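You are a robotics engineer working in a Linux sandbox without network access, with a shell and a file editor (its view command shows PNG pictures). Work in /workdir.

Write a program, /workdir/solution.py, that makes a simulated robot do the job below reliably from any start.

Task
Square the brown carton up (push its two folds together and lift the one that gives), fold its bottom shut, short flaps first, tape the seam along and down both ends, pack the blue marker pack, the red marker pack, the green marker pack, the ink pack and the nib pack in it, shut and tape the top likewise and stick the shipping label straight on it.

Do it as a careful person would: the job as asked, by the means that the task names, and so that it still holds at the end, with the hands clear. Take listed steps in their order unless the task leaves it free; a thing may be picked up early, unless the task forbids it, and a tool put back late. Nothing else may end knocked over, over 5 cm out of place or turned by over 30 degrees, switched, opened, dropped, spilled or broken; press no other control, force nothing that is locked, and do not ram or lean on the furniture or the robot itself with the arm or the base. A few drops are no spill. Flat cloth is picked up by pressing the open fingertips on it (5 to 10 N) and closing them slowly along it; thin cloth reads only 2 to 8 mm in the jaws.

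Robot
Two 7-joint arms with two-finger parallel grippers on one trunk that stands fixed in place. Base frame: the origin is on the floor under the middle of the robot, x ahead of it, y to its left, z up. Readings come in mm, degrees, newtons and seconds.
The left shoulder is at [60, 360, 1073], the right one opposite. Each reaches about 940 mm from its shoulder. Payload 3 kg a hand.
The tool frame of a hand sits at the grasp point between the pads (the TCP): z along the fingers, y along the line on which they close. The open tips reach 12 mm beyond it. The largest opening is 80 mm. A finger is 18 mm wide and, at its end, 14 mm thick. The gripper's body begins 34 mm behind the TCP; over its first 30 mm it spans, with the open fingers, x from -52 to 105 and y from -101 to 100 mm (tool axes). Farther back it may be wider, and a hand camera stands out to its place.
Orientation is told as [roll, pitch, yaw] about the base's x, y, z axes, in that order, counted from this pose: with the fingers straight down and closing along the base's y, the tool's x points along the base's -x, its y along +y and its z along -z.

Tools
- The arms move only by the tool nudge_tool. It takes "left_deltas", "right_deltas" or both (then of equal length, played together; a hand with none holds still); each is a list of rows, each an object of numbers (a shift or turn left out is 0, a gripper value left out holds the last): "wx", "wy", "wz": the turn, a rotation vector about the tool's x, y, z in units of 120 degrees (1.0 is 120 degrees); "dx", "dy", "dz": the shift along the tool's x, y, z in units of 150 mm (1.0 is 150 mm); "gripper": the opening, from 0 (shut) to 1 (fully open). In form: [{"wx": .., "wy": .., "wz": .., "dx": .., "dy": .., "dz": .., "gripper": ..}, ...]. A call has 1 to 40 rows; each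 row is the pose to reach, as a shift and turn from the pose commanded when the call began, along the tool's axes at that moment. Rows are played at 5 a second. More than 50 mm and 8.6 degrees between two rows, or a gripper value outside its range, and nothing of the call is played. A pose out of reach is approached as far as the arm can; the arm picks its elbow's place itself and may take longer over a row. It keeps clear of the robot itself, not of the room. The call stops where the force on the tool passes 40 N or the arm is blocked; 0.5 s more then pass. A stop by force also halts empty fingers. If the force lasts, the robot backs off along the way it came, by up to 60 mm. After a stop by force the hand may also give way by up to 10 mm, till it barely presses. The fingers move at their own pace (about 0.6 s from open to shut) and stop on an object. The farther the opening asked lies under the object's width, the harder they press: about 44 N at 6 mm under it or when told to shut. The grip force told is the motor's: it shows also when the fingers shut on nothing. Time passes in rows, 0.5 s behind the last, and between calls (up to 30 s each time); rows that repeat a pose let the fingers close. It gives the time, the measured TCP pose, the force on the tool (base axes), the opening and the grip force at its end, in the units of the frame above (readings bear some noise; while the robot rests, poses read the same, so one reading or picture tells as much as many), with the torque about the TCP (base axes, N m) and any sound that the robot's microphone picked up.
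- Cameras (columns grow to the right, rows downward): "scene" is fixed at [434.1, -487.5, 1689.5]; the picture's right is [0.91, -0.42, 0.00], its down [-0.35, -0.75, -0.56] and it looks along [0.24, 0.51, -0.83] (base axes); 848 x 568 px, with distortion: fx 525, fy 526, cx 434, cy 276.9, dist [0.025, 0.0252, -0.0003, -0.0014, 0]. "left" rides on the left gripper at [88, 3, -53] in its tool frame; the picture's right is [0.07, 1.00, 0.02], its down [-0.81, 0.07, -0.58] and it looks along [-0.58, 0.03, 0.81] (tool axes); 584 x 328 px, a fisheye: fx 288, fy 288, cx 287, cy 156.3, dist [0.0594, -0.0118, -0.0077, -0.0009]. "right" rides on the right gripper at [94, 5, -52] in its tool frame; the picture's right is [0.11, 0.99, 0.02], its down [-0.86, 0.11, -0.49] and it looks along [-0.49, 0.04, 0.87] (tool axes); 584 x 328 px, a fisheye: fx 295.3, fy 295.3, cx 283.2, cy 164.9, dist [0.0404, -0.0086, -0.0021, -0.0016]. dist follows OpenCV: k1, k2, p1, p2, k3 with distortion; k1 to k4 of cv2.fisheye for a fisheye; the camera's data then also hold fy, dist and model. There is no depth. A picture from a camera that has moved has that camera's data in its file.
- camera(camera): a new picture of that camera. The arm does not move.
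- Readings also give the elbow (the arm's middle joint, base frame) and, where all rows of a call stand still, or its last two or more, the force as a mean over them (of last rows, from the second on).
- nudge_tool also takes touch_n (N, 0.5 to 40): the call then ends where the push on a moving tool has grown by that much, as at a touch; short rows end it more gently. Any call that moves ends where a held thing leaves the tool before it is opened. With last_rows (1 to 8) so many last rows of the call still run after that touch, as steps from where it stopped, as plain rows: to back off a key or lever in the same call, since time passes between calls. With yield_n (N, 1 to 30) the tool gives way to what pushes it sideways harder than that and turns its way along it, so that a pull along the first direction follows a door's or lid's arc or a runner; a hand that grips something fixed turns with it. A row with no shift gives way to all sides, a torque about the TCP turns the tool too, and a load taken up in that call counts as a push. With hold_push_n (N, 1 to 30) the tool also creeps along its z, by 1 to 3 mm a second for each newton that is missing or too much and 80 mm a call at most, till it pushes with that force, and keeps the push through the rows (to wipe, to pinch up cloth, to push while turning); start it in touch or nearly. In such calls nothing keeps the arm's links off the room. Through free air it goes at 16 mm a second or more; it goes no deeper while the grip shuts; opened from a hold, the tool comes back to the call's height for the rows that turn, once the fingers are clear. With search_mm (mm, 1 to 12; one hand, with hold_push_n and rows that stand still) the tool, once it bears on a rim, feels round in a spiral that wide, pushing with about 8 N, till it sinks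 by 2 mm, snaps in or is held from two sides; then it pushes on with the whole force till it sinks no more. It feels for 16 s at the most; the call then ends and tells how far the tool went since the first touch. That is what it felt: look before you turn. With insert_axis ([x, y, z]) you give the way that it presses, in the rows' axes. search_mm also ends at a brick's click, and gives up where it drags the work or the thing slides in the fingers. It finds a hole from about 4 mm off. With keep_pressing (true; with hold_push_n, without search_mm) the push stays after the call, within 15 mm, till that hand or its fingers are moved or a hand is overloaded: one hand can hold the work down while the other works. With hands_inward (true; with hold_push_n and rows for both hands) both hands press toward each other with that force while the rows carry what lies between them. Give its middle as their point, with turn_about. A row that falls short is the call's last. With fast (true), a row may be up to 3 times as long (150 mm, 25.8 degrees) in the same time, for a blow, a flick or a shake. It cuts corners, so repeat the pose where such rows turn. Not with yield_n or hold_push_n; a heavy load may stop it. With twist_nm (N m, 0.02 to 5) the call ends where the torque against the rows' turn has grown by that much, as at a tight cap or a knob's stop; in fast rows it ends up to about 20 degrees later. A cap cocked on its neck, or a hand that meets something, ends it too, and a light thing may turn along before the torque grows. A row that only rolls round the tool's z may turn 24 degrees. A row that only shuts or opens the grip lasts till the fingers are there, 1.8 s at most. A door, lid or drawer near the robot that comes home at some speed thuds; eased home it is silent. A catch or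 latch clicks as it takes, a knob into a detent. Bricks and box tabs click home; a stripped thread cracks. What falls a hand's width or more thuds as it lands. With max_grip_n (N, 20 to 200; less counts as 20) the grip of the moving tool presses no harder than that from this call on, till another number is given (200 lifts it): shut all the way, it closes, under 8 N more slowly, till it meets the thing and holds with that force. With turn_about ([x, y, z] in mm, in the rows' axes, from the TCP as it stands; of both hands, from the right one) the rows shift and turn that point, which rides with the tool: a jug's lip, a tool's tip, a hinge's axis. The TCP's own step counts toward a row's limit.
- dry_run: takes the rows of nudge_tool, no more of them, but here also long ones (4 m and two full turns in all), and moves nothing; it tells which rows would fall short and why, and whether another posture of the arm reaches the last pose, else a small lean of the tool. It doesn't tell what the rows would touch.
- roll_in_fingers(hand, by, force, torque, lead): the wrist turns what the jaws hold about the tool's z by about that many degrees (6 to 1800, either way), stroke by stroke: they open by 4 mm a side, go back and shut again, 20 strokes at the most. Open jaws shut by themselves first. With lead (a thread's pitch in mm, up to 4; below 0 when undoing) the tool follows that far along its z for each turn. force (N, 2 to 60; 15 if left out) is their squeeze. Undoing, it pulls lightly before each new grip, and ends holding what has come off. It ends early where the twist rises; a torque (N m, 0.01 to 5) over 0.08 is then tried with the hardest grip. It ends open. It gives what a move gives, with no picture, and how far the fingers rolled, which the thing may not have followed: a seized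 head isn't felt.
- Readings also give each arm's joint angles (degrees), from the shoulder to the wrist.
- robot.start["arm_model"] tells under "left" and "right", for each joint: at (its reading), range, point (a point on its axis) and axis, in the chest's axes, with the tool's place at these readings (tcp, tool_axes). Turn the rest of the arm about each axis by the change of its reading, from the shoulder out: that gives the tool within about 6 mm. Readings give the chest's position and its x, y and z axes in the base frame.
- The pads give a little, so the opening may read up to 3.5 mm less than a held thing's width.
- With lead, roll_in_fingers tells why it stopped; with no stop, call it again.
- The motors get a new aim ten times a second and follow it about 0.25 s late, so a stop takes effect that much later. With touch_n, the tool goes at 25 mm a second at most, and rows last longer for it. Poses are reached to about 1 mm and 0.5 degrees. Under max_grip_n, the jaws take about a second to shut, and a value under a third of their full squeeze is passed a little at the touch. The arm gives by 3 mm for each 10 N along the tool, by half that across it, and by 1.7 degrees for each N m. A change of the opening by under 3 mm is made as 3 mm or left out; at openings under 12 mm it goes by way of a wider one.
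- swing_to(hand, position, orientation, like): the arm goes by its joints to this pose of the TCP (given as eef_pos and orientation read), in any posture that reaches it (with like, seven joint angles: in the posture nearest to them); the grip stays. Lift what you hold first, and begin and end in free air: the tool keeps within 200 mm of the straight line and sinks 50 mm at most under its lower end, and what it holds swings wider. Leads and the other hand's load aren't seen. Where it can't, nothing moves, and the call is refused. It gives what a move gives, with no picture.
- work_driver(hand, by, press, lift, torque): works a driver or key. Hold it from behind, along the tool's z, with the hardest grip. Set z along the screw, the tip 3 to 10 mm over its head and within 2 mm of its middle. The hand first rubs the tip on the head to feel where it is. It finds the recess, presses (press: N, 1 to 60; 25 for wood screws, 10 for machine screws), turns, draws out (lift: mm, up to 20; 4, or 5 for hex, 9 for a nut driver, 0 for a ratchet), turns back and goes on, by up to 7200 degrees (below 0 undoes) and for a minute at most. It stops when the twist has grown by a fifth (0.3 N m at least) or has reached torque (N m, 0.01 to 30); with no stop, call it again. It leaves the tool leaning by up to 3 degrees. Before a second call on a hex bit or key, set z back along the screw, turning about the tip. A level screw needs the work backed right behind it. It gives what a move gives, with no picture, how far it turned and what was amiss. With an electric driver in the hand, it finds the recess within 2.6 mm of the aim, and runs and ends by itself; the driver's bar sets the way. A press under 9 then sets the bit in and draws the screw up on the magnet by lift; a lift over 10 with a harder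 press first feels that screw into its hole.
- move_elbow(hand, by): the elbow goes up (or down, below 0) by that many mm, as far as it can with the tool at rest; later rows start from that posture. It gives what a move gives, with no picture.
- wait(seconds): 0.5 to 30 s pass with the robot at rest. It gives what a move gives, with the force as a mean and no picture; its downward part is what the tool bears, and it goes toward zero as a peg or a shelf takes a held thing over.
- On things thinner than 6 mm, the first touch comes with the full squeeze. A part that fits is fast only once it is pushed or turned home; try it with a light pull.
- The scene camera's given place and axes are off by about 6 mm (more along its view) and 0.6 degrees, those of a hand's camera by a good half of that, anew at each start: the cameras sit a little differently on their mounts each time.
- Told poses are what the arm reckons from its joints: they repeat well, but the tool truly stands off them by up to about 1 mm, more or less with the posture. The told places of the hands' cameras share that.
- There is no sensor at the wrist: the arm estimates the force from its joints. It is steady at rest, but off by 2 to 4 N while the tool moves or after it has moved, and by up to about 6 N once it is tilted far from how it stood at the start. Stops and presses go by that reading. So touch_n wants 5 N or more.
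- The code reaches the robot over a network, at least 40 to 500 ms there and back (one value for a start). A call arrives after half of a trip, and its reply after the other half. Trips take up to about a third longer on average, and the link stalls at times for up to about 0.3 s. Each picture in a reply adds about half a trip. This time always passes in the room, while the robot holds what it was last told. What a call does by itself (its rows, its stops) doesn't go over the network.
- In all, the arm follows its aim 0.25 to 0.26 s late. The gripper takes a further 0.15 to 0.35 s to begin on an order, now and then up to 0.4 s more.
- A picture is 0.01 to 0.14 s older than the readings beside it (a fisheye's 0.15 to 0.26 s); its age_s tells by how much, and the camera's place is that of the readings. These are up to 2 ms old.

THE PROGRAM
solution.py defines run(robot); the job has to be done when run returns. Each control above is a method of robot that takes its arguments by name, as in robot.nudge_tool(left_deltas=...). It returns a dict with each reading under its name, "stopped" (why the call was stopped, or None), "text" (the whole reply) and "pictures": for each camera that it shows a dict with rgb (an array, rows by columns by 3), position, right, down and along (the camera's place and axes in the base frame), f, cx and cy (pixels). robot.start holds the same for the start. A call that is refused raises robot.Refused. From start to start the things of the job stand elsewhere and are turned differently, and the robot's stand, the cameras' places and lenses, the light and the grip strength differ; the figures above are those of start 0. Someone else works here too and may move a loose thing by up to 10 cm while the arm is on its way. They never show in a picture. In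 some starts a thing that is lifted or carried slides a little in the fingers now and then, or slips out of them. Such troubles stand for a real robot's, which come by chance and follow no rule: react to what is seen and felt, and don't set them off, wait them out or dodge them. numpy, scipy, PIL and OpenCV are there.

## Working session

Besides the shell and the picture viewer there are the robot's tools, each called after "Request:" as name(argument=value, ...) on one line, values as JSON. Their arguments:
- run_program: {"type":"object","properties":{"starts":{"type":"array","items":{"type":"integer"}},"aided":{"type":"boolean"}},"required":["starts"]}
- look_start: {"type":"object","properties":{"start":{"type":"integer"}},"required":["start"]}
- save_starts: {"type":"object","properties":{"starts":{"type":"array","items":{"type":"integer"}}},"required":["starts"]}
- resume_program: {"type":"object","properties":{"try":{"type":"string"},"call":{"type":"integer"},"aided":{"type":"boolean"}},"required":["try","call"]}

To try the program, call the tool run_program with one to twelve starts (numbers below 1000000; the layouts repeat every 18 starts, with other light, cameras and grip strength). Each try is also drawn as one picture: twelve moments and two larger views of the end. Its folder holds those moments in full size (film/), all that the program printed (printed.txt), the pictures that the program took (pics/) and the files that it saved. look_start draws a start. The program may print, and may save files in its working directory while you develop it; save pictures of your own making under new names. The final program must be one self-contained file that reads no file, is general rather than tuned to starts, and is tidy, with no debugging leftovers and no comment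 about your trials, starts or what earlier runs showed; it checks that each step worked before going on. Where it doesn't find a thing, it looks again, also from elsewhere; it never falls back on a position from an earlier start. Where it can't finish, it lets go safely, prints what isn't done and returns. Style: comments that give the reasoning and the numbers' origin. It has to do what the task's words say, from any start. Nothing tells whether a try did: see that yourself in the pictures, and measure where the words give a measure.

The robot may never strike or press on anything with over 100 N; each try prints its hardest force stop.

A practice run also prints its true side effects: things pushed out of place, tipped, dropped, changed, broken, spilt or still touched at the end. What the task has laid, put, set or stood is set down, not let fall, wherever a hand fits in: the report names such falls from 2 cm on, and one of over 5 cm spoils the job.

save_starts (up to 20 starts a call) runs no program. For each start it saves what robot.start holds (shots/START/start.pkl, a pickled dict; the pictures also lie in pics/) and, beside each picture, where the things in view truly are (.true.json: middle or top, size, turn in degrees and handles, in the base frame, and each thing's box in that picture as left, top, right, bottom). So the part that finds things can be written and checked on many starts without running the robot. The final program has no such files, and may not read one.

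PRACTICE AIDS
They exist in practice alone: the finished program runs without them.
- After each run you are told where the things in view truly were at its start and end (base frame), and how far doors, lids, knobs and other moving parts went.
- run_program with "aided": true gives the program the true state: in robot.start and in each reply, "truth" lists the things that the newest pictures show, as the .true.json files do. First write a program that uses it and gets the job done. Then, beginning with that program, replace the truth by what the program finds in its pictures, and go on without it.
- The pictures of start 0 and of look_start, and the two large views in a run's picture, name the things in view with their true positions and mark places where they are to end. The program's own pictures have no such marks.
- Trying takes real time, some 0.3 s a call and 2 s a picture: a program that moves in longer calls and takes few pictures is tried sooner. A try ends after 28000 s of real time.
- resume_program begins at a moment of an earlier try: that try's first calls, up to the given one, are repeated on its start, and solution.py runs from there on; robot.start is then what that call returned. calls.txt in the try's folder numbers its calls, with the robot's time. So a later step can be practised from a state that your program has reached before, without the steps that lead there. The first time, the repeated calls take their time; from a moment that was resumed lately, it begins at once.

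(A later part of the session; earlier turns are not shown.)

```bash
cd /workdir/dev/src; cat 10_geometry.py 15_models.py 20_arms.py
```

```text
"""Squares a flat carton up, shuts and tapes its bottom, packs it, shuts, tapes and labels its top.

Lengths are in mm, angles in degrees, forces in N. A pose is a 4 x 4 matrix, so that
`box @ at(0, 0, 50) @ DOWN` reads: 50 mm over the box's foot, fingers straight down.

Only shapes and colours are known beforehand. Where each thing is, is found by fitting its outline
to pictures from the hands' cameras; the table's height is seen first and then felt.
"""
import contextlib
import itertools
import re

import cv2
import numpy as np
from scipy.optimize import least_squares, minimize
from scipy.spatial.transform import Rotation


# ------------------------------------------------------------------------------------ geometry

def at(x=0.0, y=0.0, z=0.0):
    pose = np.eye(4)
    pose[:3, 3] = x, y, z
    return pose


def turned(vector):
    pose = np.eye(4)
    pose[:3, :3] = cv2.Rodrigues(np.radians(np.array(vector, float)))[0]
    return pose


def rx(angle):
    return turned((angle, 0, 0))


def ry(angle):
    return turned((0, angle, 0))


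def rz(angle):
    return turned((0, 0, angle))


def sin(angle):
    return np.sin(np.radians(angle))


def cos(angle):
    return np.cos(np.radians(angle))


def wrap(angle, period=360):
    return (angle + period / 2) % period - period / 2


def bearing(vector):
    return np.degrees(np.arctan2(vector[1], vector[0]))


def place(pose):
    return pose[:3, 3]


def yaw(pose):
    return bearing(pose[:, 0])


def turn_of(pose):
    return Rotation.from_matrix(pose[:3, :3]).as_rotvec(degrees=True)


def apply(pose, points):
    return np.asarray(points, float) @ pose[:3, :3].T + pose[:3, 3]


def placed(pose, parts):
    return [apply(pose, part) for part in parts]


def slid(pose, x, y, heading):
    """The pose shifted over the table and turned on the spot."""
    return at(x, y) @ at(*place(pose)) @ rz(heading) @ at(*-place(pose)) @ pose


def blend(a, b, share):
    """The pose that lies this share of the straight way, and of the shortest turn, from a to b."""
    return at(*(place(b) - place(a)) * share) @ a @ turned(turn_of(inv(a) @ b) * share)


def block(xs, ys, zs):
    """All combinations of the given coordinates: with two of each, the corners of a block."""
    return np.array(list(itertools.product(xs, ys, zs)), float)


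def drum(x, y, radius, zs):
    return np.array([(x + radius * cos(angle), y + radius * sin(angle), z) for z in zs for angle in range(0, 360, 15)])


inv, norm = np.linalg.inv, np.linalg.norm
DOWN = ry(180)  # fingers down, closing along y, the hand's camera toward -x
DOWNWARD = np.array([0.0, 0.0, -1.0])
SIDE = {'left': 1, 'right': -1}
OTHER = {'left': 'right', 'right': 'left'}


class Setback(Exception):
    """A step did not go as planned."""


# ------------------------------------------------------------------------- sizes of the things

# The carton, the tape gun and the label are stock items, so their measured sizes are constants.

# The erected carton. Its frame stands on the table under its middle; x runs along the seam.
HALF_L, HALF_W, CARD, FLAP = 112.0, 77.0, 3.5, 74.0  # half length and width to the card's middle
TUBE = 251.0                                          # from flap tips to flap tips
FOLD = 185.0                                          # the flat carton, middle to either fold

# The tape gun as it lies on its side: x toward its nose, z up, origin under its middle. Hub and handle
# are red; GUN gives three blocks round its roll, its nose and its handle.
AXLE = (38.5, 10.5, 29)
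HUB, ROLL, ROLLER = drum(*AXLE[:2], 36, (54,)), drum(*AXLE[:2], 52, (4, 53)), drum(141.5, -50.5, 12, (4, 54))
HANDLE = block((-154, -30), (-29, -5), (15, 43))
GUN = [block((-14, 91), (-42, 63), (0, 58)), block((91, 154), (-63, -10), (0, 55)),
       block((-154, -14), (-29, -5), (0, 43))]
# How its shape lets it rest after a fall: as it should, on its other side, or on its roll with the
# handle on the table or on the feeder. Each: the height of its middle, its pitch and its roll.
GUN_RESTS = [at(z=middle) @ ry(-pitch) @ rx(roll) @ at(z=-29)
             for middle, pitch, roll in ((29, 0, 0), (27, 4, 180), (49, 20.5, -90), (62.5, 0, -90))]
# On its other side, a steel plate lies on top and leaves only this much to be seen.
BESIDE_PLATE = [block((-154, -52), (-29, -5), (15, 43)), ROLL[ROLL[:, 1] > 18 + 0.4 * ROLL[:, 2]]]
GUN_ROOM = block((-190, 20), (-118, 84), (0, 300))  # what the palm sweeps as it takes the gun up

# The label's frame lies in its middle; its end toward -x sticks out of the feeder.
LABEL = block((-57, 57), (-38, 38), (0,))
FEEDER = block((-33, 87), (-60, 60), (-75, 0))

# Each pack's colour and nominal size; the true size, some percent off, is measured.
PACKS = {'blue marker pack': ('blue', (150, 53, 22)), 'red marker pack': ('red', (150, 53, 22)),
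         'green marker pack': ('green', (150, 53, 22)), 'ink pack': ('yellow', (76, 43, 41)),
         'nib pack': ('white', (76, 43, 41))}


def brick(length, width, height):
    return block((-length / 2, length / 2), (-width / 2, width / 2), (0, height))


# The flat carton, its bottom flaps toward -x: the walls, the back flaps on top and the front flaps below.
FLAT = [block((-50.5, 50.5), (-FOLD, FOLD), (2, 8)), block((-TUBE / 2, TUBE / 2), (2.5 - FOLD, 35), (8, 11)),
        block((-TUBE / 2, TUBE / 2), (0, FOLD - 2.5), (CARD,)), block((-122, 122), (0, FOLD - 2.5), (9,))]


def lying_tube(angle):
    """The carton on its front wall, its side walls raised by this angle. Origin under that wall."""
    return np.vstack([block((-TUBE / 2, TUBE / 2), np.array((-113.5, 113.5)) - k * 2 * HALF_W * cos(angle),
                            (k * (2 * HALF_W * sin(angle) + CARD),)) for k in (0, 1)])


def standing_box(hinge, longs, shorts):
    """The standing carton up to the long flaps' hinges, and its upper flaps. Their angles count
    inward from upright and are given for the -y and +y, and for the -x and +x flap."""
    def leaf(half):
        return block((-half, half), (-CARD / 2, CARD / 2), (0, FLAP))

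    parts = [brick(2 * HALF_L + CARD, 2 * HALF_W + CARD, hinge - 2)]
    parts += [apply(at(0, s * HALF_W, hinge) @ rx(s * angle), leaf(107.5)) for s, angle in zip((-1, 1), longs)]
    parts += [apply(at(s * HALF_L, 0, hinge - CARD) @ ry(-s * angle) @ rz(90), leaf(72.5))
              for s, angle in zip((-1, 1), shorts)]
    return parts


# Height of the long flaps' hinges: upside down on its open top flaps, and upright on its shut bottom.
HINGE_BOTTOM, HINGE_TOP = 177.0, 106.0


# ---------------------------------------------------------------------------------------- arms

SHOULDER = {hand: np.array([60, 360 * side, 1073]) for hand, side in SIDE.items()}
ELBOW_UP = [20, 30, 0, 100, 0, 60, -45]  # joint angles; the last is the middle of its range


class Arms:
    """Turns poses in the base frame into the rows of nudge_tool, and keeps the latest readings."""

    def __init__(self, robot):
        self.robot = robot
        self.reply = robot.start
        self.aim = {hand: self.pose(hand) for hand in SIDE}
        self.heard = []
        self.model, self.first = robot.start['arm_model'], dict(self.aim)

    def pose(self, hand):
        roll, pitch, heading = self.reply[hand + '_orientation']
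        return at(*self.reply[hand + '_eef_pos']) @ rz(heading) @ ry(pitch) @ rx(roll) @ DOWN

    def gap(self, hand):
        return self.reply[hand + '_finger_gap']

    def holds(self, hand):
        """The grip force shows on shut empty jaws too, but they read 0 mm, and even a label reads 0.3."""
        return self.reply[hand + '_grip_force'] > 8 and self.gap(hand) > 0.15

    def torque(self, hand):
        return np.array(self.reply[hand + '_torque'], float)

    def lag(self, hand):
        """How far the hand is held off its aim. The arm is a spring, so this tells of contact
        without the drift of the force reading."""
        return place(self.pose(hand)) - place(self.aim[hand])

    def move(self, ways, step=40, turn=8, settle=0, **options):
        """ways: for each hand a stop or a list of stops; a stop is a pose, or (pose, opening).
        Both hands pass their n-th stops together. step and turn are the most a row may take (the
        robot allows 50 and 8.6); settle repeats the last row so often, for the lagging arm to arrive."""
        ways = {hand: way if isinstance(way, list) else [way] for hand, way in ways.items()}
        rows, last = [], {hand: self.aim[hand] for hand in ways}
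        for n in range(max(map(len, ways.values()))):
            stops = {hand: way[min(n, len(way) - 1)] for hand, way in ways.items()}
            stops = {hand: s if isinstance(s, tuple) else (s, None) for hand, s in stops.items()}
            legs = [inv(last[hand]) @ pose for hand, (pose, _) in stops.items()]
            count = 1 + int(max(max(norm(place(leg)) / step, norm(turn_of(leg)) / turn) for leg in legs))
            rows += [{hand: (blend(last[hand], pose, (k + 1) / count), gap) for hand, (pose, gap) in stops.items()}
                     for k in range(count)]
            last = {hand: pose for hand, (pose, _) in stops.items()}
        rows += rows[-1:] * settle
        for first in range(0, len(rows), 40):  # the most rows that a call takes
            self._play(rows[first:first + 40], options)

    def _play(self, rows, options):
        deltas = {hand + '_deltas': [self._delta(hand, *row[hand]) for row in rows] for hand in rows[0]}
        self._note(self.robot.nudge_tool(**deltas, **options), {hand: pose for hand, (pose, _) in rows[-1].items()})

    def tool(self, hand, joints):
        """The hand's pose at these joint angles."""
        model, pose = self.model[hand], at()
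        for point, axis, change in zip(model['point'], model['axis'], np.subtract(joints, model['at'])):
            point = np.add(point, self.reply['chest position'])
            pose = pose @ at(*point) @ turned(np.multiply(axis, change)) @ at(*-point)
        return pose @ self.first[hand]

    def posture(self, hand, pose):
        """Joint angles for this pose, with the elbow up and all joints well off their stops."""
        low, high = np.transpose(self.model[hand]['range'])

        def faults(joints):  # the miss weighs most; the eighth power only counts close to a stop
            miss = inv(pose) @ self.tool(hand, joints)
            return np.r_[place(miss), 4 * turn_of(miss), (joints - ELBOW_UP) * (1, 1, 2, 0.5, 1, 1, 0.3) / 100,
                         2 * ((2 * joints - low - high) / (high - low)) ** 8]

        seeds = [ELBOW_UP[:4] + [twist, 60, roll] for twist, roll in ((0, -150), (0, 60), (80, -45), (-80, -45))]
        postures = [least_squares(faults, seed, ftol=1e-3, max_nfev=40) for seed in seeds]
        return min(postures, key=lambda found: found.cost).x

    def swing(self, hand, pose, joints):
        """Goes by the joints, which a straight move may leave twisted. Tells whether there was a way."""
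        angles = Rotation.from_matrix((pose @ DOWN)[:3, :3]).as_euler('xyz', degrees=True)
        try:
            reply = self.robot.swing_to(hand=hand, position=place(pose).tolist(), orientation=angles.tolist(),
                                        like=joints.tolist())
        except self.robot.Refused:
            return False
        self._note(reply, {hand: pose})
        return True

    def _note(self, reply, goals):
        self.reply, text = reply, reply['text']
        self.heard += re.findall(r'\b(rip|snap)\b', text)  # tape coming off the roll, and being cut
        why = reply['stopped'] or ('out of reach' if 'out of reach' in text else None)
        for hand, pose in goals.items():
            self.aim[hand] = self.pose(hand) if why else pose
        if why:
            raise Setback(f'the arm stopped ({why})')

    def _delta(self, hand, pose, gap):
        leg = inv(self.aim[hand]) @ pose
        delta = dict(zip(('dx', 'dy', 'dz', 'wx', 'wy', 'wz'), np.r_[place(leg) / 150, turn_of(leg) / 120].tolist()))
        if gap is not None:
            delta['gripper'] = float(np.clip(gap / 80, 0, 1))
        return delta

    def grip(self, hand, gap, **options):
        self.move({hand: (self.aim[hand], gap)}, settle=3, **options)
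        return self.gap(hand)

    def held_off(self, hand, direction):
        return -self.lag(hand) @ direction

    def press(self, hand, direction, depth, most):
        """Goes on, by at most `most`, until something holds the hand `depth` off its aim. Arm and card
        together give about 1 mm for each 2 N."""
        gone = 0
        while (missing := depth - self.held_off(hand, direction)) > 0.7:
            if gone > most:
                raise Setback('found nothing to press on')
            self.move({hand: at(*direction * missing) @ self.aim[hand]}, step=1.4, settle=2)
            gone += missing


def spare_reach(hand, pose):
    """How much farther the arm could stretch. By the arm model the wrist lies 207 mm behind the
    TCP and 88 mm to one side, and gets no farther than 719 mm from the shoulder."""
    x, y, z = apply(inv(pose), SHOULDER[hand])
    return 719 - np.hypot(np.hypot(x, y) - 88, z + 207)


def spare_twist(hand, pose):
    """How much nearer the hand could come to pointing level and straight away from its shoulder:
    the fifth joint stops 16 degrees short of that."""
    outward = (apply(pose, (0, 0, -207)) - SHOULDER[hand])[:2]
    return np.degrees(np.arccos(pose[:2, 2] @ outward / norm(outward))) - 16


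def drawn_in(hand, pose):
    """A pose in free air, moved level toward the shoulder as far as the arm needs."""
    while spare_reach(hand, pose) < 15:
        pose = at(*(SHOULDER[hand] - place(pose))[:2] / 200) @ pose
    return pose


def hand_points(pose, gap):
    """Points on the fingers, the palm, the box beside it, the camera and the flange, by the hand's sizes."""
    fingers = [block((-9, 0, 9), (s * gap / 2, s * (gap / 2 + thick)), (z,))
               for s in (1, -1) for z, thick in ((12, 14), (-7, 17), (-22, 26))]
    return apply(pose, np.vstack(fingers + [
        block((-20, 20), range(-100, 101, 20), (-34, -95)), block((-52,), (-16, 16), (-44,)),
        block((75, 110), (-12, 12), (-48, -82)), block((-45, 0, 45), (-45, 0, 45), (-110, -160))]))


def wrist_points(hand, pose):
    """Points under the wrist, which lies toward the shoulder and bulges 130 mm to the side."""
    inward = bearing(apply(inv(pose), SHOULDER[hand]))
    return apply(pose @ rz(inward), block((50, 90, 130, 170), range(-130, 131, 26), (-165,)))


def clearance(points, obstacles):
    """The least distance of the points from the obstacles (pose, corners of a block); below 0 inside."""
    least = np.inf
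    for pose, corners in obstacles:
        local = apply(inv(pose), points)
        out = np.maximum(corners.min(0) - local, local - corners.max(0))
        least = min(least, (norm(np.maximum(out, 0), axis=1) + np.minimum(out.max(1), 0)).min())
    return least


def surface(corners):
    """Points at most 20 mm apart on the edges of a block."""
    low, high = corners.min(0), corners.max(0)
    points = block(*(np.linspace(a, b, 2 + int((b - a) / 20)) for a, b in zip(low, high)))
    return points[((points == low) | (points == high)).sum(1) > 1]
```

```bash
cd /workdir/dev/src; cat 30_vision.py 40_poses.py
```

```text
# -------------------------------------------------------------------------------------- vision

# Middle and half width of the hue, and the saturation of an edge pixel that is half table.
HUES = {'brown': (29, 16, 0.27), 'red': (0, 18, 0.42), 'green': (138, 35, 0.27),
        'blue': (219, 30, 0.33), 'yellow': (50, 13, 0.5), 'red or brown': (13, 31, 0.38)}


def camera_pose(picture):
    pose = at(*picture['position'])
    axes = np.column_stack([picture[key] for key in ('right', 'down', 'along')])
    pose[:3, :3] = Rotation.from_matrix(axes).as_matrix()
    return pose


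def ramp(value, width):
    return np.clip(0.5 + value / width, 0, 1).astype(np.float32)


def filled(shape, outlines):
    """A mask with the convex hull of each set of picture points filled in."""
    mask = np.zeros(shape, np.uint8)
    for points in outlines:
        cv2.fillConvexPoly(mask, cv2.convexHull(np.round(points * 16).astype(np.int32)), 1, shift=4)
    return mask


def sheet(xs, ys, z):
    """A level grid of points, x along its columns and y along its rows."""
    return np.dstack(np.broadcast_arrays(*np.meshgrid(xs, ys), float(z)))


class View:
    """One picture of a hand's fisheye camera."""

    def __init__(self, hand, picture, tool, gap):
        self.hand, self.rgb, self.pose = hand, picture['rgb'].astype(np.float32), camera_pose(picture)
        self.lens = np.array([[picture['f'], 0, picture['cx']], [0, picture['fy'], picture['cy']], [0, 0, 1]])
        self.dist = np.array(picture['dist'], float)
        # The hand's own fingers, taken some mm larger than they are, hide a part of the picture.
        fingers = [np.vstack([block((-12, 12), (s * (gap / 2 - 5), s * (gap / 2 + 20)), (16,)),
                              block((-16, 16), (s * (gap / 2 - 5), s * (gap / 2 + 40)), (-25,))]) for s in (1, -1)]
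        self.clear = 1 - filled(self.rgb.shape[:2], [self.pixels(apply(tool, f)) for f in fingers]).astype(np.float32)

    def pixels(self, points):
        """OpenCV's fisheye model; its polynomial holds only out to the picture's corners, 1.3 rad."""
        x, y, z = np.moveaxis(apply(inv(self.pose), points), -1, 0)
        off = np.hypot(x, y) + 1e-9
        angle = np.arctan2(off, z)
        scale = angle * np.polyval(np.r_[self.dist[::-1], 1], np.minimum(angle, 1.3) ** 2) / off
        return np.stack([x * scale, y * scale], -1) * np.diag(self.lens)[:2] + self.lens[:2, 2]

    def sample(self, layer, points):
        return cv2.remap(layer, self.pixels(points).astype(np.float32), None, cv2.INTER_LINEAR)

    def balance(self, table):
        """Scales the colours so that the grey table top reads 1: that takes out light and colour cast.
        Whatever the cast, less than a quarter of a picture is colder than grey, and card is warmer by 0.5."""
        def warmth(colours):
            return np.log((colours[..., 0] + 1) / (colours[..., 2] + 1))

        ground = sheet(range(540, 950, 10), range(-550, 550, 10), table)
        seen = self.sample(self.rgb, ground)[self.sample(self.clear, ground) > 0.99]
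        grey = seen[abs(warmth(seen) - np.quantile(warmth(self.rgb), 0.25)) < 0.2]
        self.rgb = self.rgb / np.median(grey if len(grey) > 50 else self.rgb.reshape(-1, 3), axis=0)

    def evidence(self, colour):
        """+1 where the picture has this colour, -1 where it has not, 0 behind the hand's own fingers."""
        hue, saturation, value = cv2.split(cv2.cvtColor(cv2.GaussianBlur(self.rgb, (0, 0), 0.6), cv2.COLOR_RGB2HSV))
        if colour == 'white':  # white is at least twice as bright as the table; its edge lies half way up
            brightest = np.maximum(cv2.dilate(value, None, iterations=25), 2)
            mask = ramp(value / brightest - 0.76, 0.4) * ramp(0.28 - saturation, 0.1)
        else:
            middle, width, least = HUES[colour]
            glare = np.maximum(value, 1) if 'brown' not in colour else 1  # on glossy things it adds white
            mask = ramp(saturation * glare - least, 0.25) * ramp(width - abs(wrap(hue - middle)), 6)
        if 'brown' not in colour:  # all other things are convex, so what print and glare take out is filled in
            outlines = cv2.findContours((mask > 0.6).astype(np.uint8), cv2.RETR_EXTERNAL, cv2.CHAIN_APPROX_SIMPLE)[0]
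            # The floor may be white as well; it shows as a patch over half the picture's height or width.
            things = [points for points in outlines
                      if colour != 'white' or all(np.ptp(points[:, 0], axis=0) < (290, 200))]
            mask = np.maximum(mask, filled(mask.shape, things))
        return (2 * mask - 1) * self.clear


def from_above(views, colour, points):
    """The mean evidence of the views at these points."""
    seen = sum(view.sample(view.clear, points) for view in views)
    return sum(view.sample(view.evidence(colour), points) for view in views) / np.maximum(seen, 1)


def showing(views, colour, pose, corners):
    """The mean evidence on the top of a block."""
    low, high = corners.min(0), corners.max(0)
    return from_above(views, colour, apply(pose, sheet(*np.linspace(low, high, 30).T[:2], high[2]))).mean()


def search(views, colour, parts, floor, xs, ys, yaws):
    """Slides the thing's plan over the views, its middle within the spans xs and ys. The best pose has the
    colour inside and none around. Returns that contrast (2 at best) and the pose as x, y, heading."""
    cell = 3
    half = int(norm(np.vstack(parts)[:, :2], axis=1).max() / cell) + 8
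    # The plan reaches beyond the spans, or a large patch that they cut short could pass for the thing.
    xs, ys = (np.arange(low - half * cell, high + half * cell, cell) for low, high in (xs, ys))
    plan = from_above(views, colour, sheet(xs, ys, floor + np.vstack(parts)[:, 2].mean()))
    found = []
    for angle in yaws:
        inside = filled((2 * half + 1,) * 2, [apply(rz(angle), part)[:, :2] / cell + half for part in parts])
        around = cv2.dilate(inside, None, iterations=7) - cv2.dilate(inside, None, iterations=2)
        match = cv2.filter2D(plan, -1, inside / inside.sum() - around / around.sum())
        _, best, _, (column, row) = cv2.minMaxLoc(match[half:-half, half:-half])
        found.append((best, xs[half + column], ys[half + row], angle))
    return max(found)


def fit(views, colour, shape, guess, spread):
    """Varies shape's arguments until its outline covers the most of the colour and the least else.
    shape gives convex parts in the base frame; spread is the first step of each argument.
    Returns the arguments and the mean evidence within the outline (1 is a full match)."""
    points = np.vstack(shape(*guess))
    middle = (points.min(0) + points.max(0)) / 2
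    reach = norm(points - middle, axis=1).max() + 4 * max(spread)
    crops = []
    for view in views:  # redrawn as by a pinhole camera aimed at the thing, so straight edges stay straight
        ray = middle - place(view.pose)
        camera = at(*place(view.pose)) @ rz(bearing(ray)) @ ry(np.degrees(np.arccos(ray[2] / norm(ray)))) @ rz(20)
        half = int(500 * min(reach / norm(ray), 0.8))
        grid = np.arange(-half, half + 1)
        crop = view.sample(view.evidence(colour), apply(camera, sheet(grid, grid, 500)))
        if crop.any():
            crops.append((inv(camera), half, crop))

    def covered(steps):
        parts = shape(*guess + steps * spread)
        for to_camera, half, crop in crops:
            outlines = [500 * p[:, :2] / p[:, 2:] + half for p in (apply(to_camera, part) for part in parts)]
            yield crop[filled(crop.shape, outlines).view(bool)]

    steps = np.zeros(len(guess))
    for size in (1, -0.5, 0.2):
        simplex = np.vstack([steps, steps + size * np.eye(len(steps))])
        steps = minimize(lambda s: -sum(float(c.sum()) for c in covered(s)), steps, method='Nelder-Mead',
                         options={'initial_simplex': simplex, 'xatol': abs(size) / 12, 'fatol': np.inf}).x
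    inside = np.concatenate([[0], *covered(steps)])
    return guess + steps * spread, inside.sum() / max(np.count_nonzero(inside), 200)


def mount_errors(views, height):
    """The cameras sit a few mm off their told places. Rays to the same detail from several views
    have to meet; this gives the shift and turn of each camera that makes them do so."""
    ground = sheet(range(450, 1100), range(-600, 600), height)
    sift, details = cv2.SIFT_create(600, contrastThreshold=0.012, enable_precise_upscale=True), []
    for view in views:  # in plans of the table the details stand the same way up in all views
        grey = np.clip(110 * np.sqrt(view.sample(view.rgb, ground).mean(2)), 0, 255).astype(np.uint8)
        usable = cv2.erode((view.sample(view.clear, ground) > 0.99).astype(np.uint8), None, iterations=12)
        spots = {spot.pt: cv2.KeyPoint(*spot.pt, spot.size, 0, 0, spot.octave) for spot in sift.detect(grey, usable)}
        spots, looks = sift.compute(grey, [spot for spot in spots.values() if spot.size < 14])
        details.append((np.array([(*spot.pt, 0) for spot in spots]).reshape(-1, 3) + ground[0, 0], looks))
    pairs = []
    for (i, (here, a)), (j, (there, b)) in itertools.combinations(enumerate(details), 2):
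        if len(here) and len(there):
            near = (norm(here[:, None] - there, axis=2) < 70).astype(np.uint8)  # parallax of the tallest thing
            pairs += [(i, j, *here[m[0].queryIdx], *there[m[0].trainIdx])
                      for m in cv2.BFMatcher().knnMatch(a, b, 2, near)
                      if len(m) == 2 and m[0].distance < min(0.75 * m[1].distance, 260)]
    if len(pairs) < 60:  # five for each of the twelve unknowns
        raise Setback('too few details to check the cameras by')
    pairs = np.array(pairs)

    def errors(x):
        return {hand: at(*shift * 3) @ turned(turn * 0.35) for hand, (shift, turn) in zip(SIDE, x.reshape(2, 2, 3))}

    def misses(x, limit):
        error = errors(x)
        change = np.array([view.pose @ error[view.hand] @ inv(view.pose) for view in views])
        eyes, rays = np.array([place(view.pose) for view in views]), []
        for index, points in ((pairs[:, 0].astype(int), pairs[:, 2:5]), (pairs[:, 1].astype(int), pairs[:, 5:])):
            rays += [np.einsum('nij,nj->ni', change[index, :3, :3], p) + change[index, :3, 3]
                     for p in (eyes[index], points)]
        across = np.cross(rays[1] - rays[0], rays[3] - rays[2])
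        miss = np.sum((rays[2] - rays[0]) * across, 1) / norm(across, axis=1)
        # False pairs count no more than limit. x, in units of a mount's usual error, is itself kept small.
        return np.r_[miss / np.hypot(1, miss / limit), 0.7 * x]

    x = np.zeros(12)
    for limit in (4, 1.5, 0.7):
        x = least_squares(misses, x, args=(limit,)).x
    return errors(x)


def near_edge(views, table):
    """The table's near edge, as a pose with x pointing onto the table: the sharpest long step from
    the lighter floor to the dark top."""
    found = []
    for angle in range(-14, 15):
        ground = apply(at(500, 0, 0) @ rz(angle), sheet(range(-120, 120, 2), range(-400, 400, 8), table))
        steps = []
        for view in views:
            light = np.log(view.sample(view.rgb[..., 2], ground) + 0.1)
            light[view.sample(view.clear, ground) < 0.99] = np.nan
            steps.append(np.clip(light[:, :-3] - light[:, 3:], -0.15, 0.15))
        profile = np.nansum(steps, axis=(0, 1))
        found.append((profile.max(), angle, 2 * profile.argmax() - 117))
    _, angle, x = max(found)
    return at(500, 0, table) @ rz(angle) @ at(x)


def bare_places(views, lid):
    """Counts the places along the seam and 50 mm down both ends that look no different from the card
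    beside them. Bare card differs from itself by about 5 %; the 48 mm tape is more orange by over 20 %.
    Where it glares it looks like card, so one view that shows it is enough. lid lies in the middle of the top."""
    end = HALF_L + CARD / 2
    places = [lid @ at(along) for along in np.linspace(-100, 100, 12)]
    places += [lid @ at(s * end, 0, -down) @ ry(s * 90) for s in (1, -1) for down in (12, 28, 45)]
    patches = [sheet(range(-4, 5), np.r_[-far:-near, near:far], 0) for near, far in ((7, 16), (32, 42))]

    def taped(view, spot):
        inside, beside = (view.sample(view.rgb, apply(spot, patch)).mean((0, 1)) + 0.05 for patch in patches)
        to_camera = apply(inv(spot), place(view.pose))
        facing = to_camera[2] > sin(12) * norm(to_camera)  # a flatter view runs the places together
        in_sight = facing and all(view.sample(view.clear, apply(spot, patch)).all() for patch in patches)
        return in_sight and norm(np.log(inside / beside)) > 0.13

    return sum(not any(taped(view, spot) for view in views) for spot in places)


class Eyes:
    """The two hands' cameras, with the errors of their mounts once the survey has found them."""

    def __init__(self, robot, arms):
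        self.robot, self.arms = robot, arms
        self.mount = {hand: inv(arms.pose(hand)) @ camera_pose(robot.start['pictures'][hand]) for hand in SIDE}
        self.error = {hand: at() for hand in SIDE}

    def viewpoint(self, hand, attitude, target, distance):
        """The hand's pose, turned as given, from which its camera looks at target."""
        return drawn_in(hand, at(*target - apply(attitude @ self.mount[hand], (0, 0, distance))) @ attitude)

    def shoot(self, hand, table):
        view = View(hand, self.robot.camera(camera=hand)['pictures'][hand], self.arms.pose(hand), self.arms.gap(hand))
        view.pose = view.pose @ self.error[hand]
        view.balance(table)
        return view


# ------------------------------------------------------------- hand poses, in each thing's frame

def squaring_poses(angle, squeeze, sink=0.0):
    """Both hands at the flat carton's folds, the right fold lifted till the walls stand at angle.

    Only the pads have friction, so the right hand is open and lifts with the pad of its outer
    finger. The left one is shut and leans out of the rising wall's way; the carton is walked to
    the right meanwhile, which keeps that hand's camera over the ground that the flat carton had.
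    The fold runs on a circle of the side wall's width, 150 mm. squeeze is how much closer the hands
    aim than the folds lie, and sink how far under its fold the right one aims.
    """
    walk = np.interp(angle, (20, 50, 85), (0, 45, 125))
    lean = np.interp(angle, (35, 85), (7, 33))
    left = at(0, FOLD - squeeze / 2 - walk, 1.3 + 18 * sin(lean)) @ rx(-lean) @ rz(-90) @ DOWN @ at(9, 0, -12)
    fold = (150 - FOLD - 150 * cos(angle) - CARD * sin(angle) + squeeze / 2 - walk, 2.3 + 150 * sin(angle) - sink)
    return {'left': left, 'right': at(0, *fold) @ rx(5) @ DOWN @ at(0, 40, -12)}


def lying_pinch(angle):
    """Level fingers 26 mm over the lying carton's upper bottom flap."""
    return at(26 - TUBE / 2, -2 * HALF_W * cos(angle), 2 * HALF_W * sin(angle) + CARD / 2) @ ry(-90) @ rz(90) @ DOWN


def top_pinch(hinge, angle):
    """The same hold on the back flap of the standing carton."""
    return at(0, HALF_W, hinge) @ rx(angle) @ at(z=FLAP - 26) @ rz(180) @ DOWN


END_PINCH = at(HALF_L, 0, HINGE_TOP - CARD + FLAP - 26) @ rz(90) @ DOWN  # likewise on a short top flap


def clasp(side, gap):
    """Level fingertips on a long wall, this far off it; they stand 36 mm apart to pass on a turn."""
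    return at(-65, side * (HALF_W + CARD / 2 + 12 + gap), 150) @ ry(-45) @ rx(-90 * side) @ rz(90 * side) @ DOWN


def fold_out_stroke(hand, side, angle):
    """Shut fingers inside a long top flap that is bent this far out. The far hand ends leaning
    toward the robot, for reach; each leans a little to its own side, away from the other arm."""
    lean = np.interp(angle, (0, 110), (8, -10) if side == 1 else (25, 10))
    tip = apply(at(0, side * HALF_W, HINGE_TOP - 2) @ rx(-side * angle), (0, -10 * side, 55))
    return at(*tip) @ ry(-8 * SIDE[hand]) @ rx(-side * lean) @ rz(-90 * side) @ DOWN @ at(z=-9)


def side_pinch(hinge, side, angle, back=0.0):
    """Fingers along the hinge, on the near end of a long flap. Rolling the hand folds the flap
    without a sideways push, which would slide the light carton away."""
    lean = np.interp(angle, (-45, 0), (95, 78)) if side == 1 else 78  # saves reach at the far flap
    return at(-100 - back, side * HALF_W, hinge) @ rx(side * angle) @ at(z=62) @ ry(-lean) @ rz(180) @ DOWN


def short_flap_stroke(hinge, end):
    """Shut fingers come from outside and carry a short flap to about 115 degrees; it springs back
    to half of that. Each stage: tip inward and up from the hinge, and the outward lean that keeps
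    the two palms apart. 30 mm off the seam, a long flap passes between palm and camera."""
    stages = [(-40, 110, 5), (-36, 56, 5), (-14, 54, 12), (12, 47, 28),
              (32, 34, 40), (42, 18, 44), (42, 6, 44), (40, -3, 44)]
    return [at(end * (HALF_L - inward), -30, hinge - CARD + up) @ ry(end * lean) @ rz(90) @ DOWN @ at(z=-12)
            for inward, up, lean in stages]


def hold_shorts(hinge, tilt=0.0, out=54.0, up=1.0):
    """The open hand on both short flaps. Tilted, its far finger is down and the near one still up."""
    return at(out, -40, hinge - CARD + up) @ ry(tilt) @ rz(90) @ DOWN @ at(0, 54, -12)


# The flaps' tips are farther apart than the fingers open, so the far finger takes its flap down first.
# Each stage: the arguments of hold_shorts, which keep that finger on the flap's arc.
HOLD_SHORTS = [(25, 68, 50), (25, 56, 30), (25, 41, 8), (18, 43, 6), (10, 49, 4), (0, 54, 1)]


def press_long(hinge, side, angle):
    """Both tips of the open hand on a long flap, 58 mm from its hinge."""
    tip = apply(at(15, side * HALF_W, hinge) @ rx(side * angle), (0, side * CARD / 2, 58))
    return at(*tip) @ at(0, 5 * side) @ rz(90) @ DOWN @ at(z=-12)


def straddle(hinge, up):
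    """A finger on each long flap at the near end, leaning out of the tape gun's way."""
    return at(-80, 0, hinge + up) @ ry(-25) @ DOWN


def hold_top(hinge):
    """Shut fingers on the back long flap, leaning out of the tape gun's way."""
    return at(20, 48, hinge + 14) @ rx(-20) @ DOWN


# The gun is taken at the front of its handle, near its weight; farther back it swivels in the fingers.
GUN_GRIP = at(-43, -17, 31) @ ry(-8) @ DOWN


def gun_rise(gun):
    """The gun is stood up on its nose, which the table bears, so that it hangs straight when it is
    lifted. That takes the wrist outward, so the nose is drawn back meanwhile, but only as far as
    the arm needs: near the table's edge, a gun that slipped would fall to the floor."""
    def pose(tilt, back, up):
        return gun @ at(145 - back * tilt / 55, -50, up) @ ry(tilt) @ at(-145, 50) @ GUN_GRIP

    back = next((back for back in range(0, 240, 10) if spare_reach('right', pose(55, back, 100)) > 15), 240)
    return [pose(tilt, back, tilt / 15) for tilt in range(0, 46, 5)] + [pose(55, back, 100)]


ROLLER_AT_END = HALF_L + CARD / 2 + 12  # the middle of the roller when it touches an end wall


def roller(along, height, lean):
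    """The hand that holds the gun nose down with the middle of its roller at this point of the seam."""
    return at(along, 0, height) @ ry(lean + 90) @ rx(90) @ at(-141.5, 50.5, -29) @ GUN_GRIP


# Beside the carton's far end. The gun keeps a slant, so that it would fall on its proper side.
GUN_ASIDE = at(0, -220) @ roller(ROLLER_AT_END + 20, 115, 0) @ ry(-18)


def on_edge(gun):
    return abs(gun[2, 2]) < 0.5


def gun_hold(gun, point, higher=0, heading=0):
    """The upright hand at this point of the gun, however that rests."""
    return at(*apply(gun, point)) @ at(z=higher) @ rz(yaw(gun) + heading) @ DOWN


def hanging_way(gun, heading=0):
    """Held at the very end of its handle, 280 mm from the nose, the gun swivels under the palm as that is
    raised round the nose. Where it has toppled outward, the hand leans at first, for 50 mm more reach."""
    lean = 15 * (gun[2, 2] < 0 and abs(yaw(gun)) > 130)
    return [gun_hold(gun, (150 - 280 * cos(tilt), -17, 29), 280 * sin(tilt), heading) @ ry(lean * (1 - tilt / 70))
            for tilt in range(0, 71, 10)]


# The palm is wider than the carton and stops on its rim, with the TCP this high over the table.
DEEPEST = HINGE_TOP + 4 - 34

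# Blue and red lie side by side, green on blue, ink and nibs on red. For each pack: how far from its
# end it is held, the hand's place along the seam (camera and palm have to pass the short flaps), its
# side, its heading (11 degrees bring a marker pack's far end to the wall), and the packs below it.
BERTHS = {'blue marker pack': (12, 48, 1, -11, 0), 'red marker pack': (12, -48, -1, 169, 0),
          'green marker pack': (12, 50, 1, -11, 1), 'ink pack': (44, -50, -1, 169, 1), 'nib pack': (57, 7, -1, -11, 1)}


def packing_poses(name, scale):
    """The hand on the pack as it lies, going into the carton, and letting go. A marker pack is taken
    at a slant, so that its far end has come down when the upright hand is as deep as it gets."""
    inset, along, side, heading, below = BERTHS[name]
    length, width, height = np.array(PACKS[name][1]) * scale
    span = length - inset * scale
    above = DEEPEST - 2 * CARD - below * 22 * scale - height
    slant = np.degrees(np.arcsin(above / span)) if 'marker' in name else 0
    # 47 mm from the middle, the finger's thick root just clears the wall.
    berth = at(along, side * (47 - width / 2), DEEPEST) @ rz(heading) @ DOWN
    # Side by side, two packs fit only if each is brought right up to its wall once it is inside.
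    snug = at() if below else at(-5, 4) @ rz(1)
    return at(span - length / 2, 0, height) @ ry(slant) @ DOWN, at(z=50) @ berth, berth @ snug


def shifting_grips(size, to_shoulder):
    """Holds anywhere along a pack, upright or leaning toward the shoulder for reach. The higher
    fingertip stays 8 mm under the pack's top."""
    length, width, height = size
    for lean, along in itertools.product((0, 7, 14, 20, 25, 30, 40), (0, 0.17, -0.17, 0.34, -0.34)):
        roll, pitch = -lean * sin(to_shoulder), lean * cos(to_shoulder)
        up = height - 8 + 12 * cos(lean) - abs(width / 2 * sin(roll))
        yield at(along * length, 0, up) @ rx(roll) @ ry(pitch) @ DOWN


# The left camera sees the top and the near end, the right one the top and the far end.
TAPE_VIEWS = {'left': at(-170, 10, 105) @ ry(-12) @ DOWN,
              'right': at(205, -105, 150) @ rz(105) @ rx(-15) @ ry(-12) @ DOWN}

# The shutting fingers bend the label's free end up by 35 degrees; any flatter, the palm would meet the table.
LABEL_PINCH = at(-45, 0, 18) @ ry(-55) @ rz(90) @ DOWN

# High on its own side, the last joint in the middle of its range.
REST = {hand: at(450, 400 * side, 1080) @ rz(-45 * side) @ DOWN for hand, side in SIDE.items()}
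```

```bash
cd /workdir/dev/src; sed -n 1,330p 50_job.py
```

```text
# ------------------------------------------------------------------------------------- the job

# The seam's headings. Across the table, each hand has one end of the carton to itself. For taping
# it points at the robot, as the right wrist can hold the gun upright only from the side.
ACROSS, ALONG = -90, -15
CREASED = 33        # the angle to which a long flap springs back after it has been folded flat
COVERED = (85, 85)  # the short flaps' angles once a long flap lies over their corners
TAPED = (90, 90)    # the angles of either pair of flaps under the tape


class Job:
    """The steps of the job, and what is known of the table between them."""

    def __init__(self, robot):
        self.arms = Arms(robot)
        self.eyes = Eyes(robot, self.arms)
        self.table = 740.0    # a usual table's height, enough to aim the first pictures; then seen and felt
        self.edge = None      # the table's near edge
        self.scale = 1.0      # the packs' true size over their nominal one
        self.where = {}       # poses of the loose things on the table
        self.box = None       # the carton's pose
        self.hinge = None     # the height of its upper long flaps' hinges, once it stands
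        self.longs = (0, 0)   # the angles of its upper long flaps
        self.shorts = (0, 0)  # and of its upper short flaps
        self.gun_home = None  # where the gun lay when it was first taken
        self.gun_slip = 0.0   # how far it has slid down in the fingers
        self.tallest = 80     # the height of the tallest thing on the table; at first the label's feeder
        self.sidestep = 0     # the angle by which all viewpoints are moved round what they look at

    def steps(self):
        def shutting(side):
            return [(f'folding the short {side} flaps', self.fold_shorts),
                    (f'folding the long {side} flaps', self.fold_longs),
                    (f'turning the {side} seam to the robot', self.turn_box),
                    (f'taping the {side}', self.tape_seam)]

        return [('looking the table over', self.survey),
                ('squaring the carton up', self.square_up),
                ('standing the carton up', self.stand_up),
                *shutting('bottom'),
                ('tipping the carton', self.tumble),
                ('standing the carton on its bottom', self.stand_upright),
                ('folding the long top flaps out', self.fold_out),
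                *((f'packing the {name}', lambda name=name: self.pack(name)) for name in PACKS),
                *shutting('top'),
                ('sliding the tape gun to where it lay', self.return_gun),
                ('laying the label on', self.lay_label),
                ('pressing the label down', self.press_label),
                ('taking the hands away', lambda: self.rest(*SIDE))]

    def work(self):
        """Each step gets six attempts; the later ones look from other angles."""
        steps = self.steps()
        while steps and any(self.attempt(*steps[0], sidestep) for sidestep in (0, 0, 15, -15, 0, 25)):
            del steps[0]
        if steps:
            print('not done:', ', '.join(name for name, _ in steps))

    def attempt(self, name, step, sidestep=0):
        """A step begins with a look and raises a Setback where a check fails, so it can be tried again."""
        self.sidestep = sidestep
        try:
            step()
            return True
        except (Setback, self.arms.robot.Refused) as trouble:
            print(f'{name}: {trouble}')
        self.back_off()
        return False

    def back_off(self):
        """Each hand lowers what it holds until that stands on something, lets go and withdraws."""
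        arms = self.arms

        def lower(hand):
            if arms.holds(hand):  # 7 N is just over the error of the force reading
                arms.move({hand: at(z=self.table - place(arms.aim[hand])[2]) @ arms.aim[hand]}, step=3, touch_n=7)

        def release(hand):
            self.let_go(hand, arms.gap(hand) + 8)

        busy = [hand for hand in SIDE if not np.allclose(arms.aim[hand], REST[hand])]
        for action, hand in itertools.product((lower, release, self.rest), busy):
            with contextlib.suppress(Setback, arms.robot.Refused):
                action(hand)

    # -- moving

    def travel(self, goals, hang=0, **options):
        """Takes hands to their goals (pose, opening): up, across over everything, and down. There is
        room for a load that hangs this far below the fingers, and for the 50 mm that a swing may sink."""
        def raised(hand, pose):
            lowest = hand_points(pose, 80)[:, 2].min() - hang
            return drawn_in(hand, at(z=max(0, self.table + self.tallest + 60 - lowest)) @ pose)

        arms = self.arms
        low = [hand for hand in goals if not np.allclose(raised(hand, arms.aim[hand]), arms.aim[hand])]
        if low:
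            arms.move({hand: raised(hand, arms.aim[hand]) for hand in low})
        # The hand whose goal is farther from the other hand goes first.
        for hand in sorted(goals, key=lambda hand: -norm(place(goals[hand][0] - arms.aim[OTHER[hand]]))):
            goal = goals[hand][0]
            start, end = arms.aim[hand], raised(hand, goal)
            before, after = np.array(arms.reply[hand + '_joint angles']), arms.posture(hand, goal)
            if not np.allclose(start, end) and not arms.swing(hand, end, after):
                # A straight way then, turning as the joints would: the shortest turn may run into a stop.
                turns = {share: arms.tool(hand, before + share * (after - before)) for share in (0.25, 0.5, 0.75)}
                way = [at(*place(blend(start, end, share) - turn)) @ turn for share, turn in turns.items()]
                arms.move({hand: [raised(hand, pose) for pose in way] + [end]})
        arms.move({hand: [(raised(hand, goal), gap), goal] for hand, (goal, gap) in goals.items()}, **options)

    def rest(self, *hands):
        self.travel({hand: (REST[hand], 80) for hand in hands})

    def pinch(self, hand, pose):
        self.arms.move({hand: pose}, step=10, settle=1)
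        if not 0.8 < self.arms.grip(hand, 0) < 2 * CARD:  # the pads give, so the card reads thinner than it is
            self.let_go(hand)
            raise Setback('the fingers missed the flap')

    def let_go(self, hand, gap=30):
        self.arms.grip(hand, gap)
        self.arms.move({hand: self.arms.aim[hand] @ at(z=-50)}, step=15)

    def drag(self, hand, tips, shift):
        """Presses the open fingertips on a thing with about 10 N and slides it over the table."""
        self.arms.move({hand: at(z=40) @ tips})
        self.arms.move({hand: at(z=10) @ tips}, step=8, settle=2)
        self.arms.press(hand, DOWNWARD, 4, 20)
        self.arms.move({hand: shift @ self.arms.aim[hand]}, step=8, turn=2, settle=2)
        self.arms.move({hand: at(z=50) @ shift @ tips})

    # -- looking

    def look(self, aims):
        """aims: for each hand its attitude, the point that its camera is to look at, and from how far."""
        self.travel({hand: (self.eyes.viewpoint(hand, rz(self.sidestep) @ attitude, target, distance), 80)
                     for hand, (attitude, target, distance) in aims.items()}, settle=3)
        return [self.eyes.shoot(hand, self.table) for hand in aims]

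    def watch(self, height, hands=SIDE):
        """Looks at the carton from high on the hand's own side. The hand's heading there is the middle
        of its last joint's range, so every work pose is reached from it by the shortest turn."""
        target = place(self.box) + (0, 0, height)
        return self.look({hand: (rz(-60 * SIDE[hand]) @ ry(-height / 10) @ DOWN, target, 480) for hand in hands})

    def look_twice(self, hand, target, distance):
        """From two sides, as the fingers or a neighbour may hide a part of a thing from one."""
        return [self.look({hand: (rz(heading * SIDE[hand]) @ ry(10) @ DOWN, target, distance)})[0]
                for heading in (-90, -20)]

    def find(self, names, hand, distance, *other_looks):
        """Looks where these things were, and elsewhere for any that is missing. A thing that has
        moved gets a second look from near by."""
        def near_by():  # aimed a little short, since the fingers hide the far part of the picture
            return self.look_twice(hand, before.mean(0) * (0.92, 1, 1), distance)

        self.rest(OTHER[hand])
        all_round = [lambda x=x, y=y: self.look_twice(hand, (x, y * SIDE[hand], self.table), 480)
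                     for x, y in ((680, 380), (850, 200), (620, 80))]  # these cover the arm's reach
        for _ in range(3):
            before, missing = np.array([place(self.where[name]) for name in names]), set(names)
            for look in (near_by, *other_looks, *all_round):
                views = look() if missing else []
                for name in sorted(missing):
                    with contextlib.suppress(Setback):
                        self.where[name] = self.locate(views, name)
                        missing.remove(name)
            if missing:
                raise Setback(f'the {min(missing)} is not to be found')
            if np.allclose(before, [place(self.where[name]) for name in names], atol=60):
                return

    def locate(self, views, name, around=None):
        """Finds a thing that lies on the table: anywhere on its side, or within 150 mm of a pose.
        A match of 0.35 means that two thirds of its outline show its colour, 0.8 nine tenths."""
        match, pose = self.best_match(views, *self.looks(name), around)
        if name == 'tape gun' and match < 0.8:
            match, pose = max(self.fallen_guns(views), key=lambda found: found[0])
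        if match < 0.35:
            raise Setback(f'the {name} is not to be seen')
        return pose

    def fallen_guns(self, views):
        """The best match for each way the gun can rest. Its red handle tells its tape from the carton."""
        for rest in GUN_RESTS:
            parts = [HANDLE, ROLL, ROLLER] if rest[2, 2] > -0.5 else BESIDE_PLATE
            match, pose = self.best_match(views, 'red or brown', placed(rest, parts), *self.looks('tape gun')[2:])
            yield match * (showing(views, 'red', pose @ rest, HANDLE) > 0.3), pose @ rest

    def best_match(self, views, colour, parts, floor, ys, yaws, around=None):
        xs = (430, 1130)
        if around is not None:
            xs, ys = ((c - 150, c + 150) for c in place(around)[:2])
        contrast, *guess = search(views, colour, parts, floor, xs, ys, yaws)
        (x, y, heading), match = fit(views, colour, lambda x, y, heading: placed(at(x, y, floor) @ rz(heading), parts),
                                     np.array(guess, float), np.array([5, 5, 3]))
        if colour == 'white' and contrast < 1.35:  # the corner of a larger white thing gives 1.1
            match = 0
        return match, at(x, y, floor) @ rz(heading)

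    def confirm(self, name, *hands):
        """A last look before the hand goes down, as someone may have moved the thing meanwhile."""
        views, (colour, parts, *_) = [self.eyes.shoot(hand, self.table) for hand in hands], self.looks(name)
        old = self.where.get(name, self.box)
        new, outline = self.locate(views, name, old), np.vstack(parts)
        gain = showing(views, colour, new, outline) - showing(views, colour, old, outline)
        if norm(place(new - old)) > 10 and gain > 0.1:  # a single picture may be off by up to 10 mm
            raise Setback(f'the {name} has been moved')

    def looks(self, name):
        """A thing's colour and parts, the height it lies at, and the spans of y and of headings to search."""
        if name == 'flat carton':
            return 'brown', FLAT, self.table, (-450, 500), range(-45, 46, 5)
        if name == 'tape gun':
            return 'red', [HUB, HANDLE], self.table, (-750, 100), range(-180, 180, 5)
        if name == 'label':
            return 'white', [LABEL], self.table + 75, (-680, -150), range(-60, 61, 6)
        colour, size = PACKS[name]
        corners = brick(*size) * self.scale
        # The white pack's sides, in shade, are as grey as the table: only its top counts.
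        parts = [corners[1::2] if colour == 'white' else corners]
        return colour, parts, self.table, (min(place(self.box)[1] - 90, 0), 700), range(0, 180, 10)

    def obstacles(self, *but):
        shapes = {name: [brick(*size) * self.scale] for name, (_, size) in PACKS.items()}
        shapes.update({'tape gun': GUN, 'label': [FEEDER, LABEL]})
        return [(pose, part) for name, pose in self.where.items() if name not in but for part in shapes[name]]

    def on_table(self, points):
        """How far all these points lie behind the table's near edge."""
        return apply(inv(self.edge), points)[:, 0].min()

    def survey(self):
        """Five pictures by each hand, turned well apart. They overlap on the printed packs, which
        serve to check both cameras. Each aim: heading, pitch, roll, y looked at, distance."""
        rounds = [((0, 0, 0, 300, 430), (0, 0, 0, -300, 430)),
                  ((45, 0, 0, 300, 450), (-45, 0, 0, -380, 450)),
                  ((-90, 0, 0, 180, 450), (90, 30, 0, -350, 380)),
                  ((-90, 35, 0, 380, 350), (90, 0, 0, -50, 430)),
                  ((-20, 0, -25, 280, 420), (50, -10, 0, 200, 450))]
        views = []
        for aims in rounds:
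            views += self.look({hand: (rz(heading) @ ry(pitch) @ rx(roll) @ DOWN, (750, y, self.table), distance)
                                for hand, (heading, pitch, roll, y, distance) in zip(SIDE, aims)})
        errors = mount_errors(views, self.table + 20)
        self.eyes.error = {hand: self.eyes.error[hand] @ errors[hand] for hand in SIDE}
        for view in views:
            view.pose = view.pose @ errors[view.hand]
        flat = self.locate(views, 'flat carton')
        # The carton's outline fits all the views at one height only, which is the table's.
        (x, y, self.table, heading), _ = fit(views, 'brown', lambda x, y, z, turn: placed(at(x, y, z) @ rz(turn), FLAT),
                                             np.r_[place(flat), yaw(flat)], np.array([4, 4, 6, 1]))
        self.box = at(x, y, self.table) @ rz(heading)
        self.edge = near_edge(views, self.table)
        self.scale = np.median([self.measure(views, name) for name in PACKS if name != 'nib pack'])
        self.where = {name: self.locate(views, name) for name in (*PACKS, 'tape gun', 'label')}

    def measure(self, views, name):
        """A pack's true size over its nominal one."""
        pose, (colour, size) = self.locate(views, name), PACKS[name]
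        return fit(views, colour, lambda x, y, scale: [apply(pose @ at(x, y), brick(*size) * scale)],
                   np.array([0, 0, 1.0]), np.array([2, 2, 0.04]))[0][2]

    # -- squaring up

    def room_at_folds(self, flat):
        """The tightest margin for squaring the carton up where it lies so, and for taking it afterwards."""
        first, last = squaring_poses(2, -16), squaring_poses(133, 0)
        hands = np.vstack([hand_points(flat @ first['left'], 0), hand_points(flat @ first['right'], 80)])
        reach = min(spare_reach(hand, flat @ poses[hand]) for poses in (first, last) for hand in SIDE)
        twist = spare_twist('right', flat @ lying_pinch(77)) - 8  # the carton may turn by 8 degrees as it opens
        walls = apply(flat, brick(110, 2 * FOLD, 0))
        return min(clearance(hands, self.obstacles()), reach, twist, self.on_table(walls))

    def make_room(self):
        """Slides the flat carton under the fingertips to where both hands fit beside its folds."""
        start, rim, obstacles = self.box, surface(np.vstack(FLAT)), self.obstacles()
        tight = min(clearance(apply(start, rim), obstacles), 5)

        def merit(goal):  # enough room, nothing brushed on the way, and no longer a way than needed
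            way = min(clearance(apply(blend(start, goal, share), rim), obstacles) for share in (0.15, 0.4, 0.7, 1))
            return (min(self.room_at_folds(goal), 16) + 2 * min(way - tight, 0)
                    - 0.02 * norm(place(goal) - place(start)) - 0.03 * abs(yaw(goal) - yaw(start)))

        shifts = block(range(-120, 41, 20), range(-60, 61, 10), range(-28, 15, 7))
        goal = max((at(x, y) @ start @ rz(turn) for x, y, turn in shifts), key=merit)
        tips = at(-30, 0, 12) @ DOWN
        hand = max(SIDE, key=lambda hand: spare_reach(hand, start @ tips))
        self.travel({OTHER[hand]: (REST[OTHER[hand]], 80), hand: (at(z=200) @ start @ tips, 80)}, settle=3)
        self.confirm('flat carton', hand)
        self.drag(hand, start @ tips, goal @ inv(start))
        self.box = goal

    def square_up(self):
        """Pushes the two folds together and lifts the right one, whose wall then swings up."""
        for attempt in range(4):
            self.box = self.locate(self.watch(0), 'flat carton')
            if attempt == 3 or self.room_at_folds(self.box) > 10 - 3 * attempt:
                break
            self.make_room()
        arms = self.arms
        beside = {hand: self.box @ pose for hand, pose in squaring_poses(2, -16).items()}
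        self.travel({hand: (at(z=170) @ beside[hand], 80) for hand in SIDE}, settle=3)
        self.confirm('flat carton', *SIDE)
        arms.move({hand: (at(z=30) @ beside[hand], 80 * (hand == 'right')) for hand in SIDE}, step=25)
        arms.move(beside, step=8, settle=2)
        # The folds are only 7 mm thick, so each hand feels for the table by itself.
        felt = {}
        for hand in SIDE:
            arms.press(hand, DOWNWARD, 3, 20)
            felt[hand] = hand_points(arms.pose(hand), arms.gap(hand))[:, 2].min()
            arms.move({hand: at(z=felt[hand] - self.table) @ beside[hand]})
        flat = {hand: at(z=felt[hand] - self.table) @ self.box for hand in SIDE}
        self.table = np.mean(list(felt.values()))

        def lift(stages, hands=SIDE):
            ways = {hand: [flat[hand] @ squaring_poses(*stage)[hand] for stage in stages] for hand in hands}
            arms.move(ways, step=5, turn=3, settle=2)

        # 26 mm of overlap make about 23 N. The right fold then gives, and needs less the higher it gets.
        lift([(2, 26)])
        if min(norm(arms.lag(hand)) for hand in SIDE) < 4:
            raise Setback('the fingers missed the folds')
        lift([(4, 26, 1), (8, 23, 2), (14, 15, 3.5), (22, 10, 5), (32, 8, 5)])
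        lift([(angle, 7, 5) for angle in range(40, 81, 10)] + [(88, 4, 11)])
        # The walls spring back by 56 degrees, so the right hand bends them on to just short of their stop.
        arms.move({'left': self.box @ at(0, 130, 170) @ inv(self.box) @ arms.aim['left']})
        lift([(angle, 0, np.interp(angle, (100, 120), (11, 7))) for angle in range(93, 134, 8)], ['right'])
```

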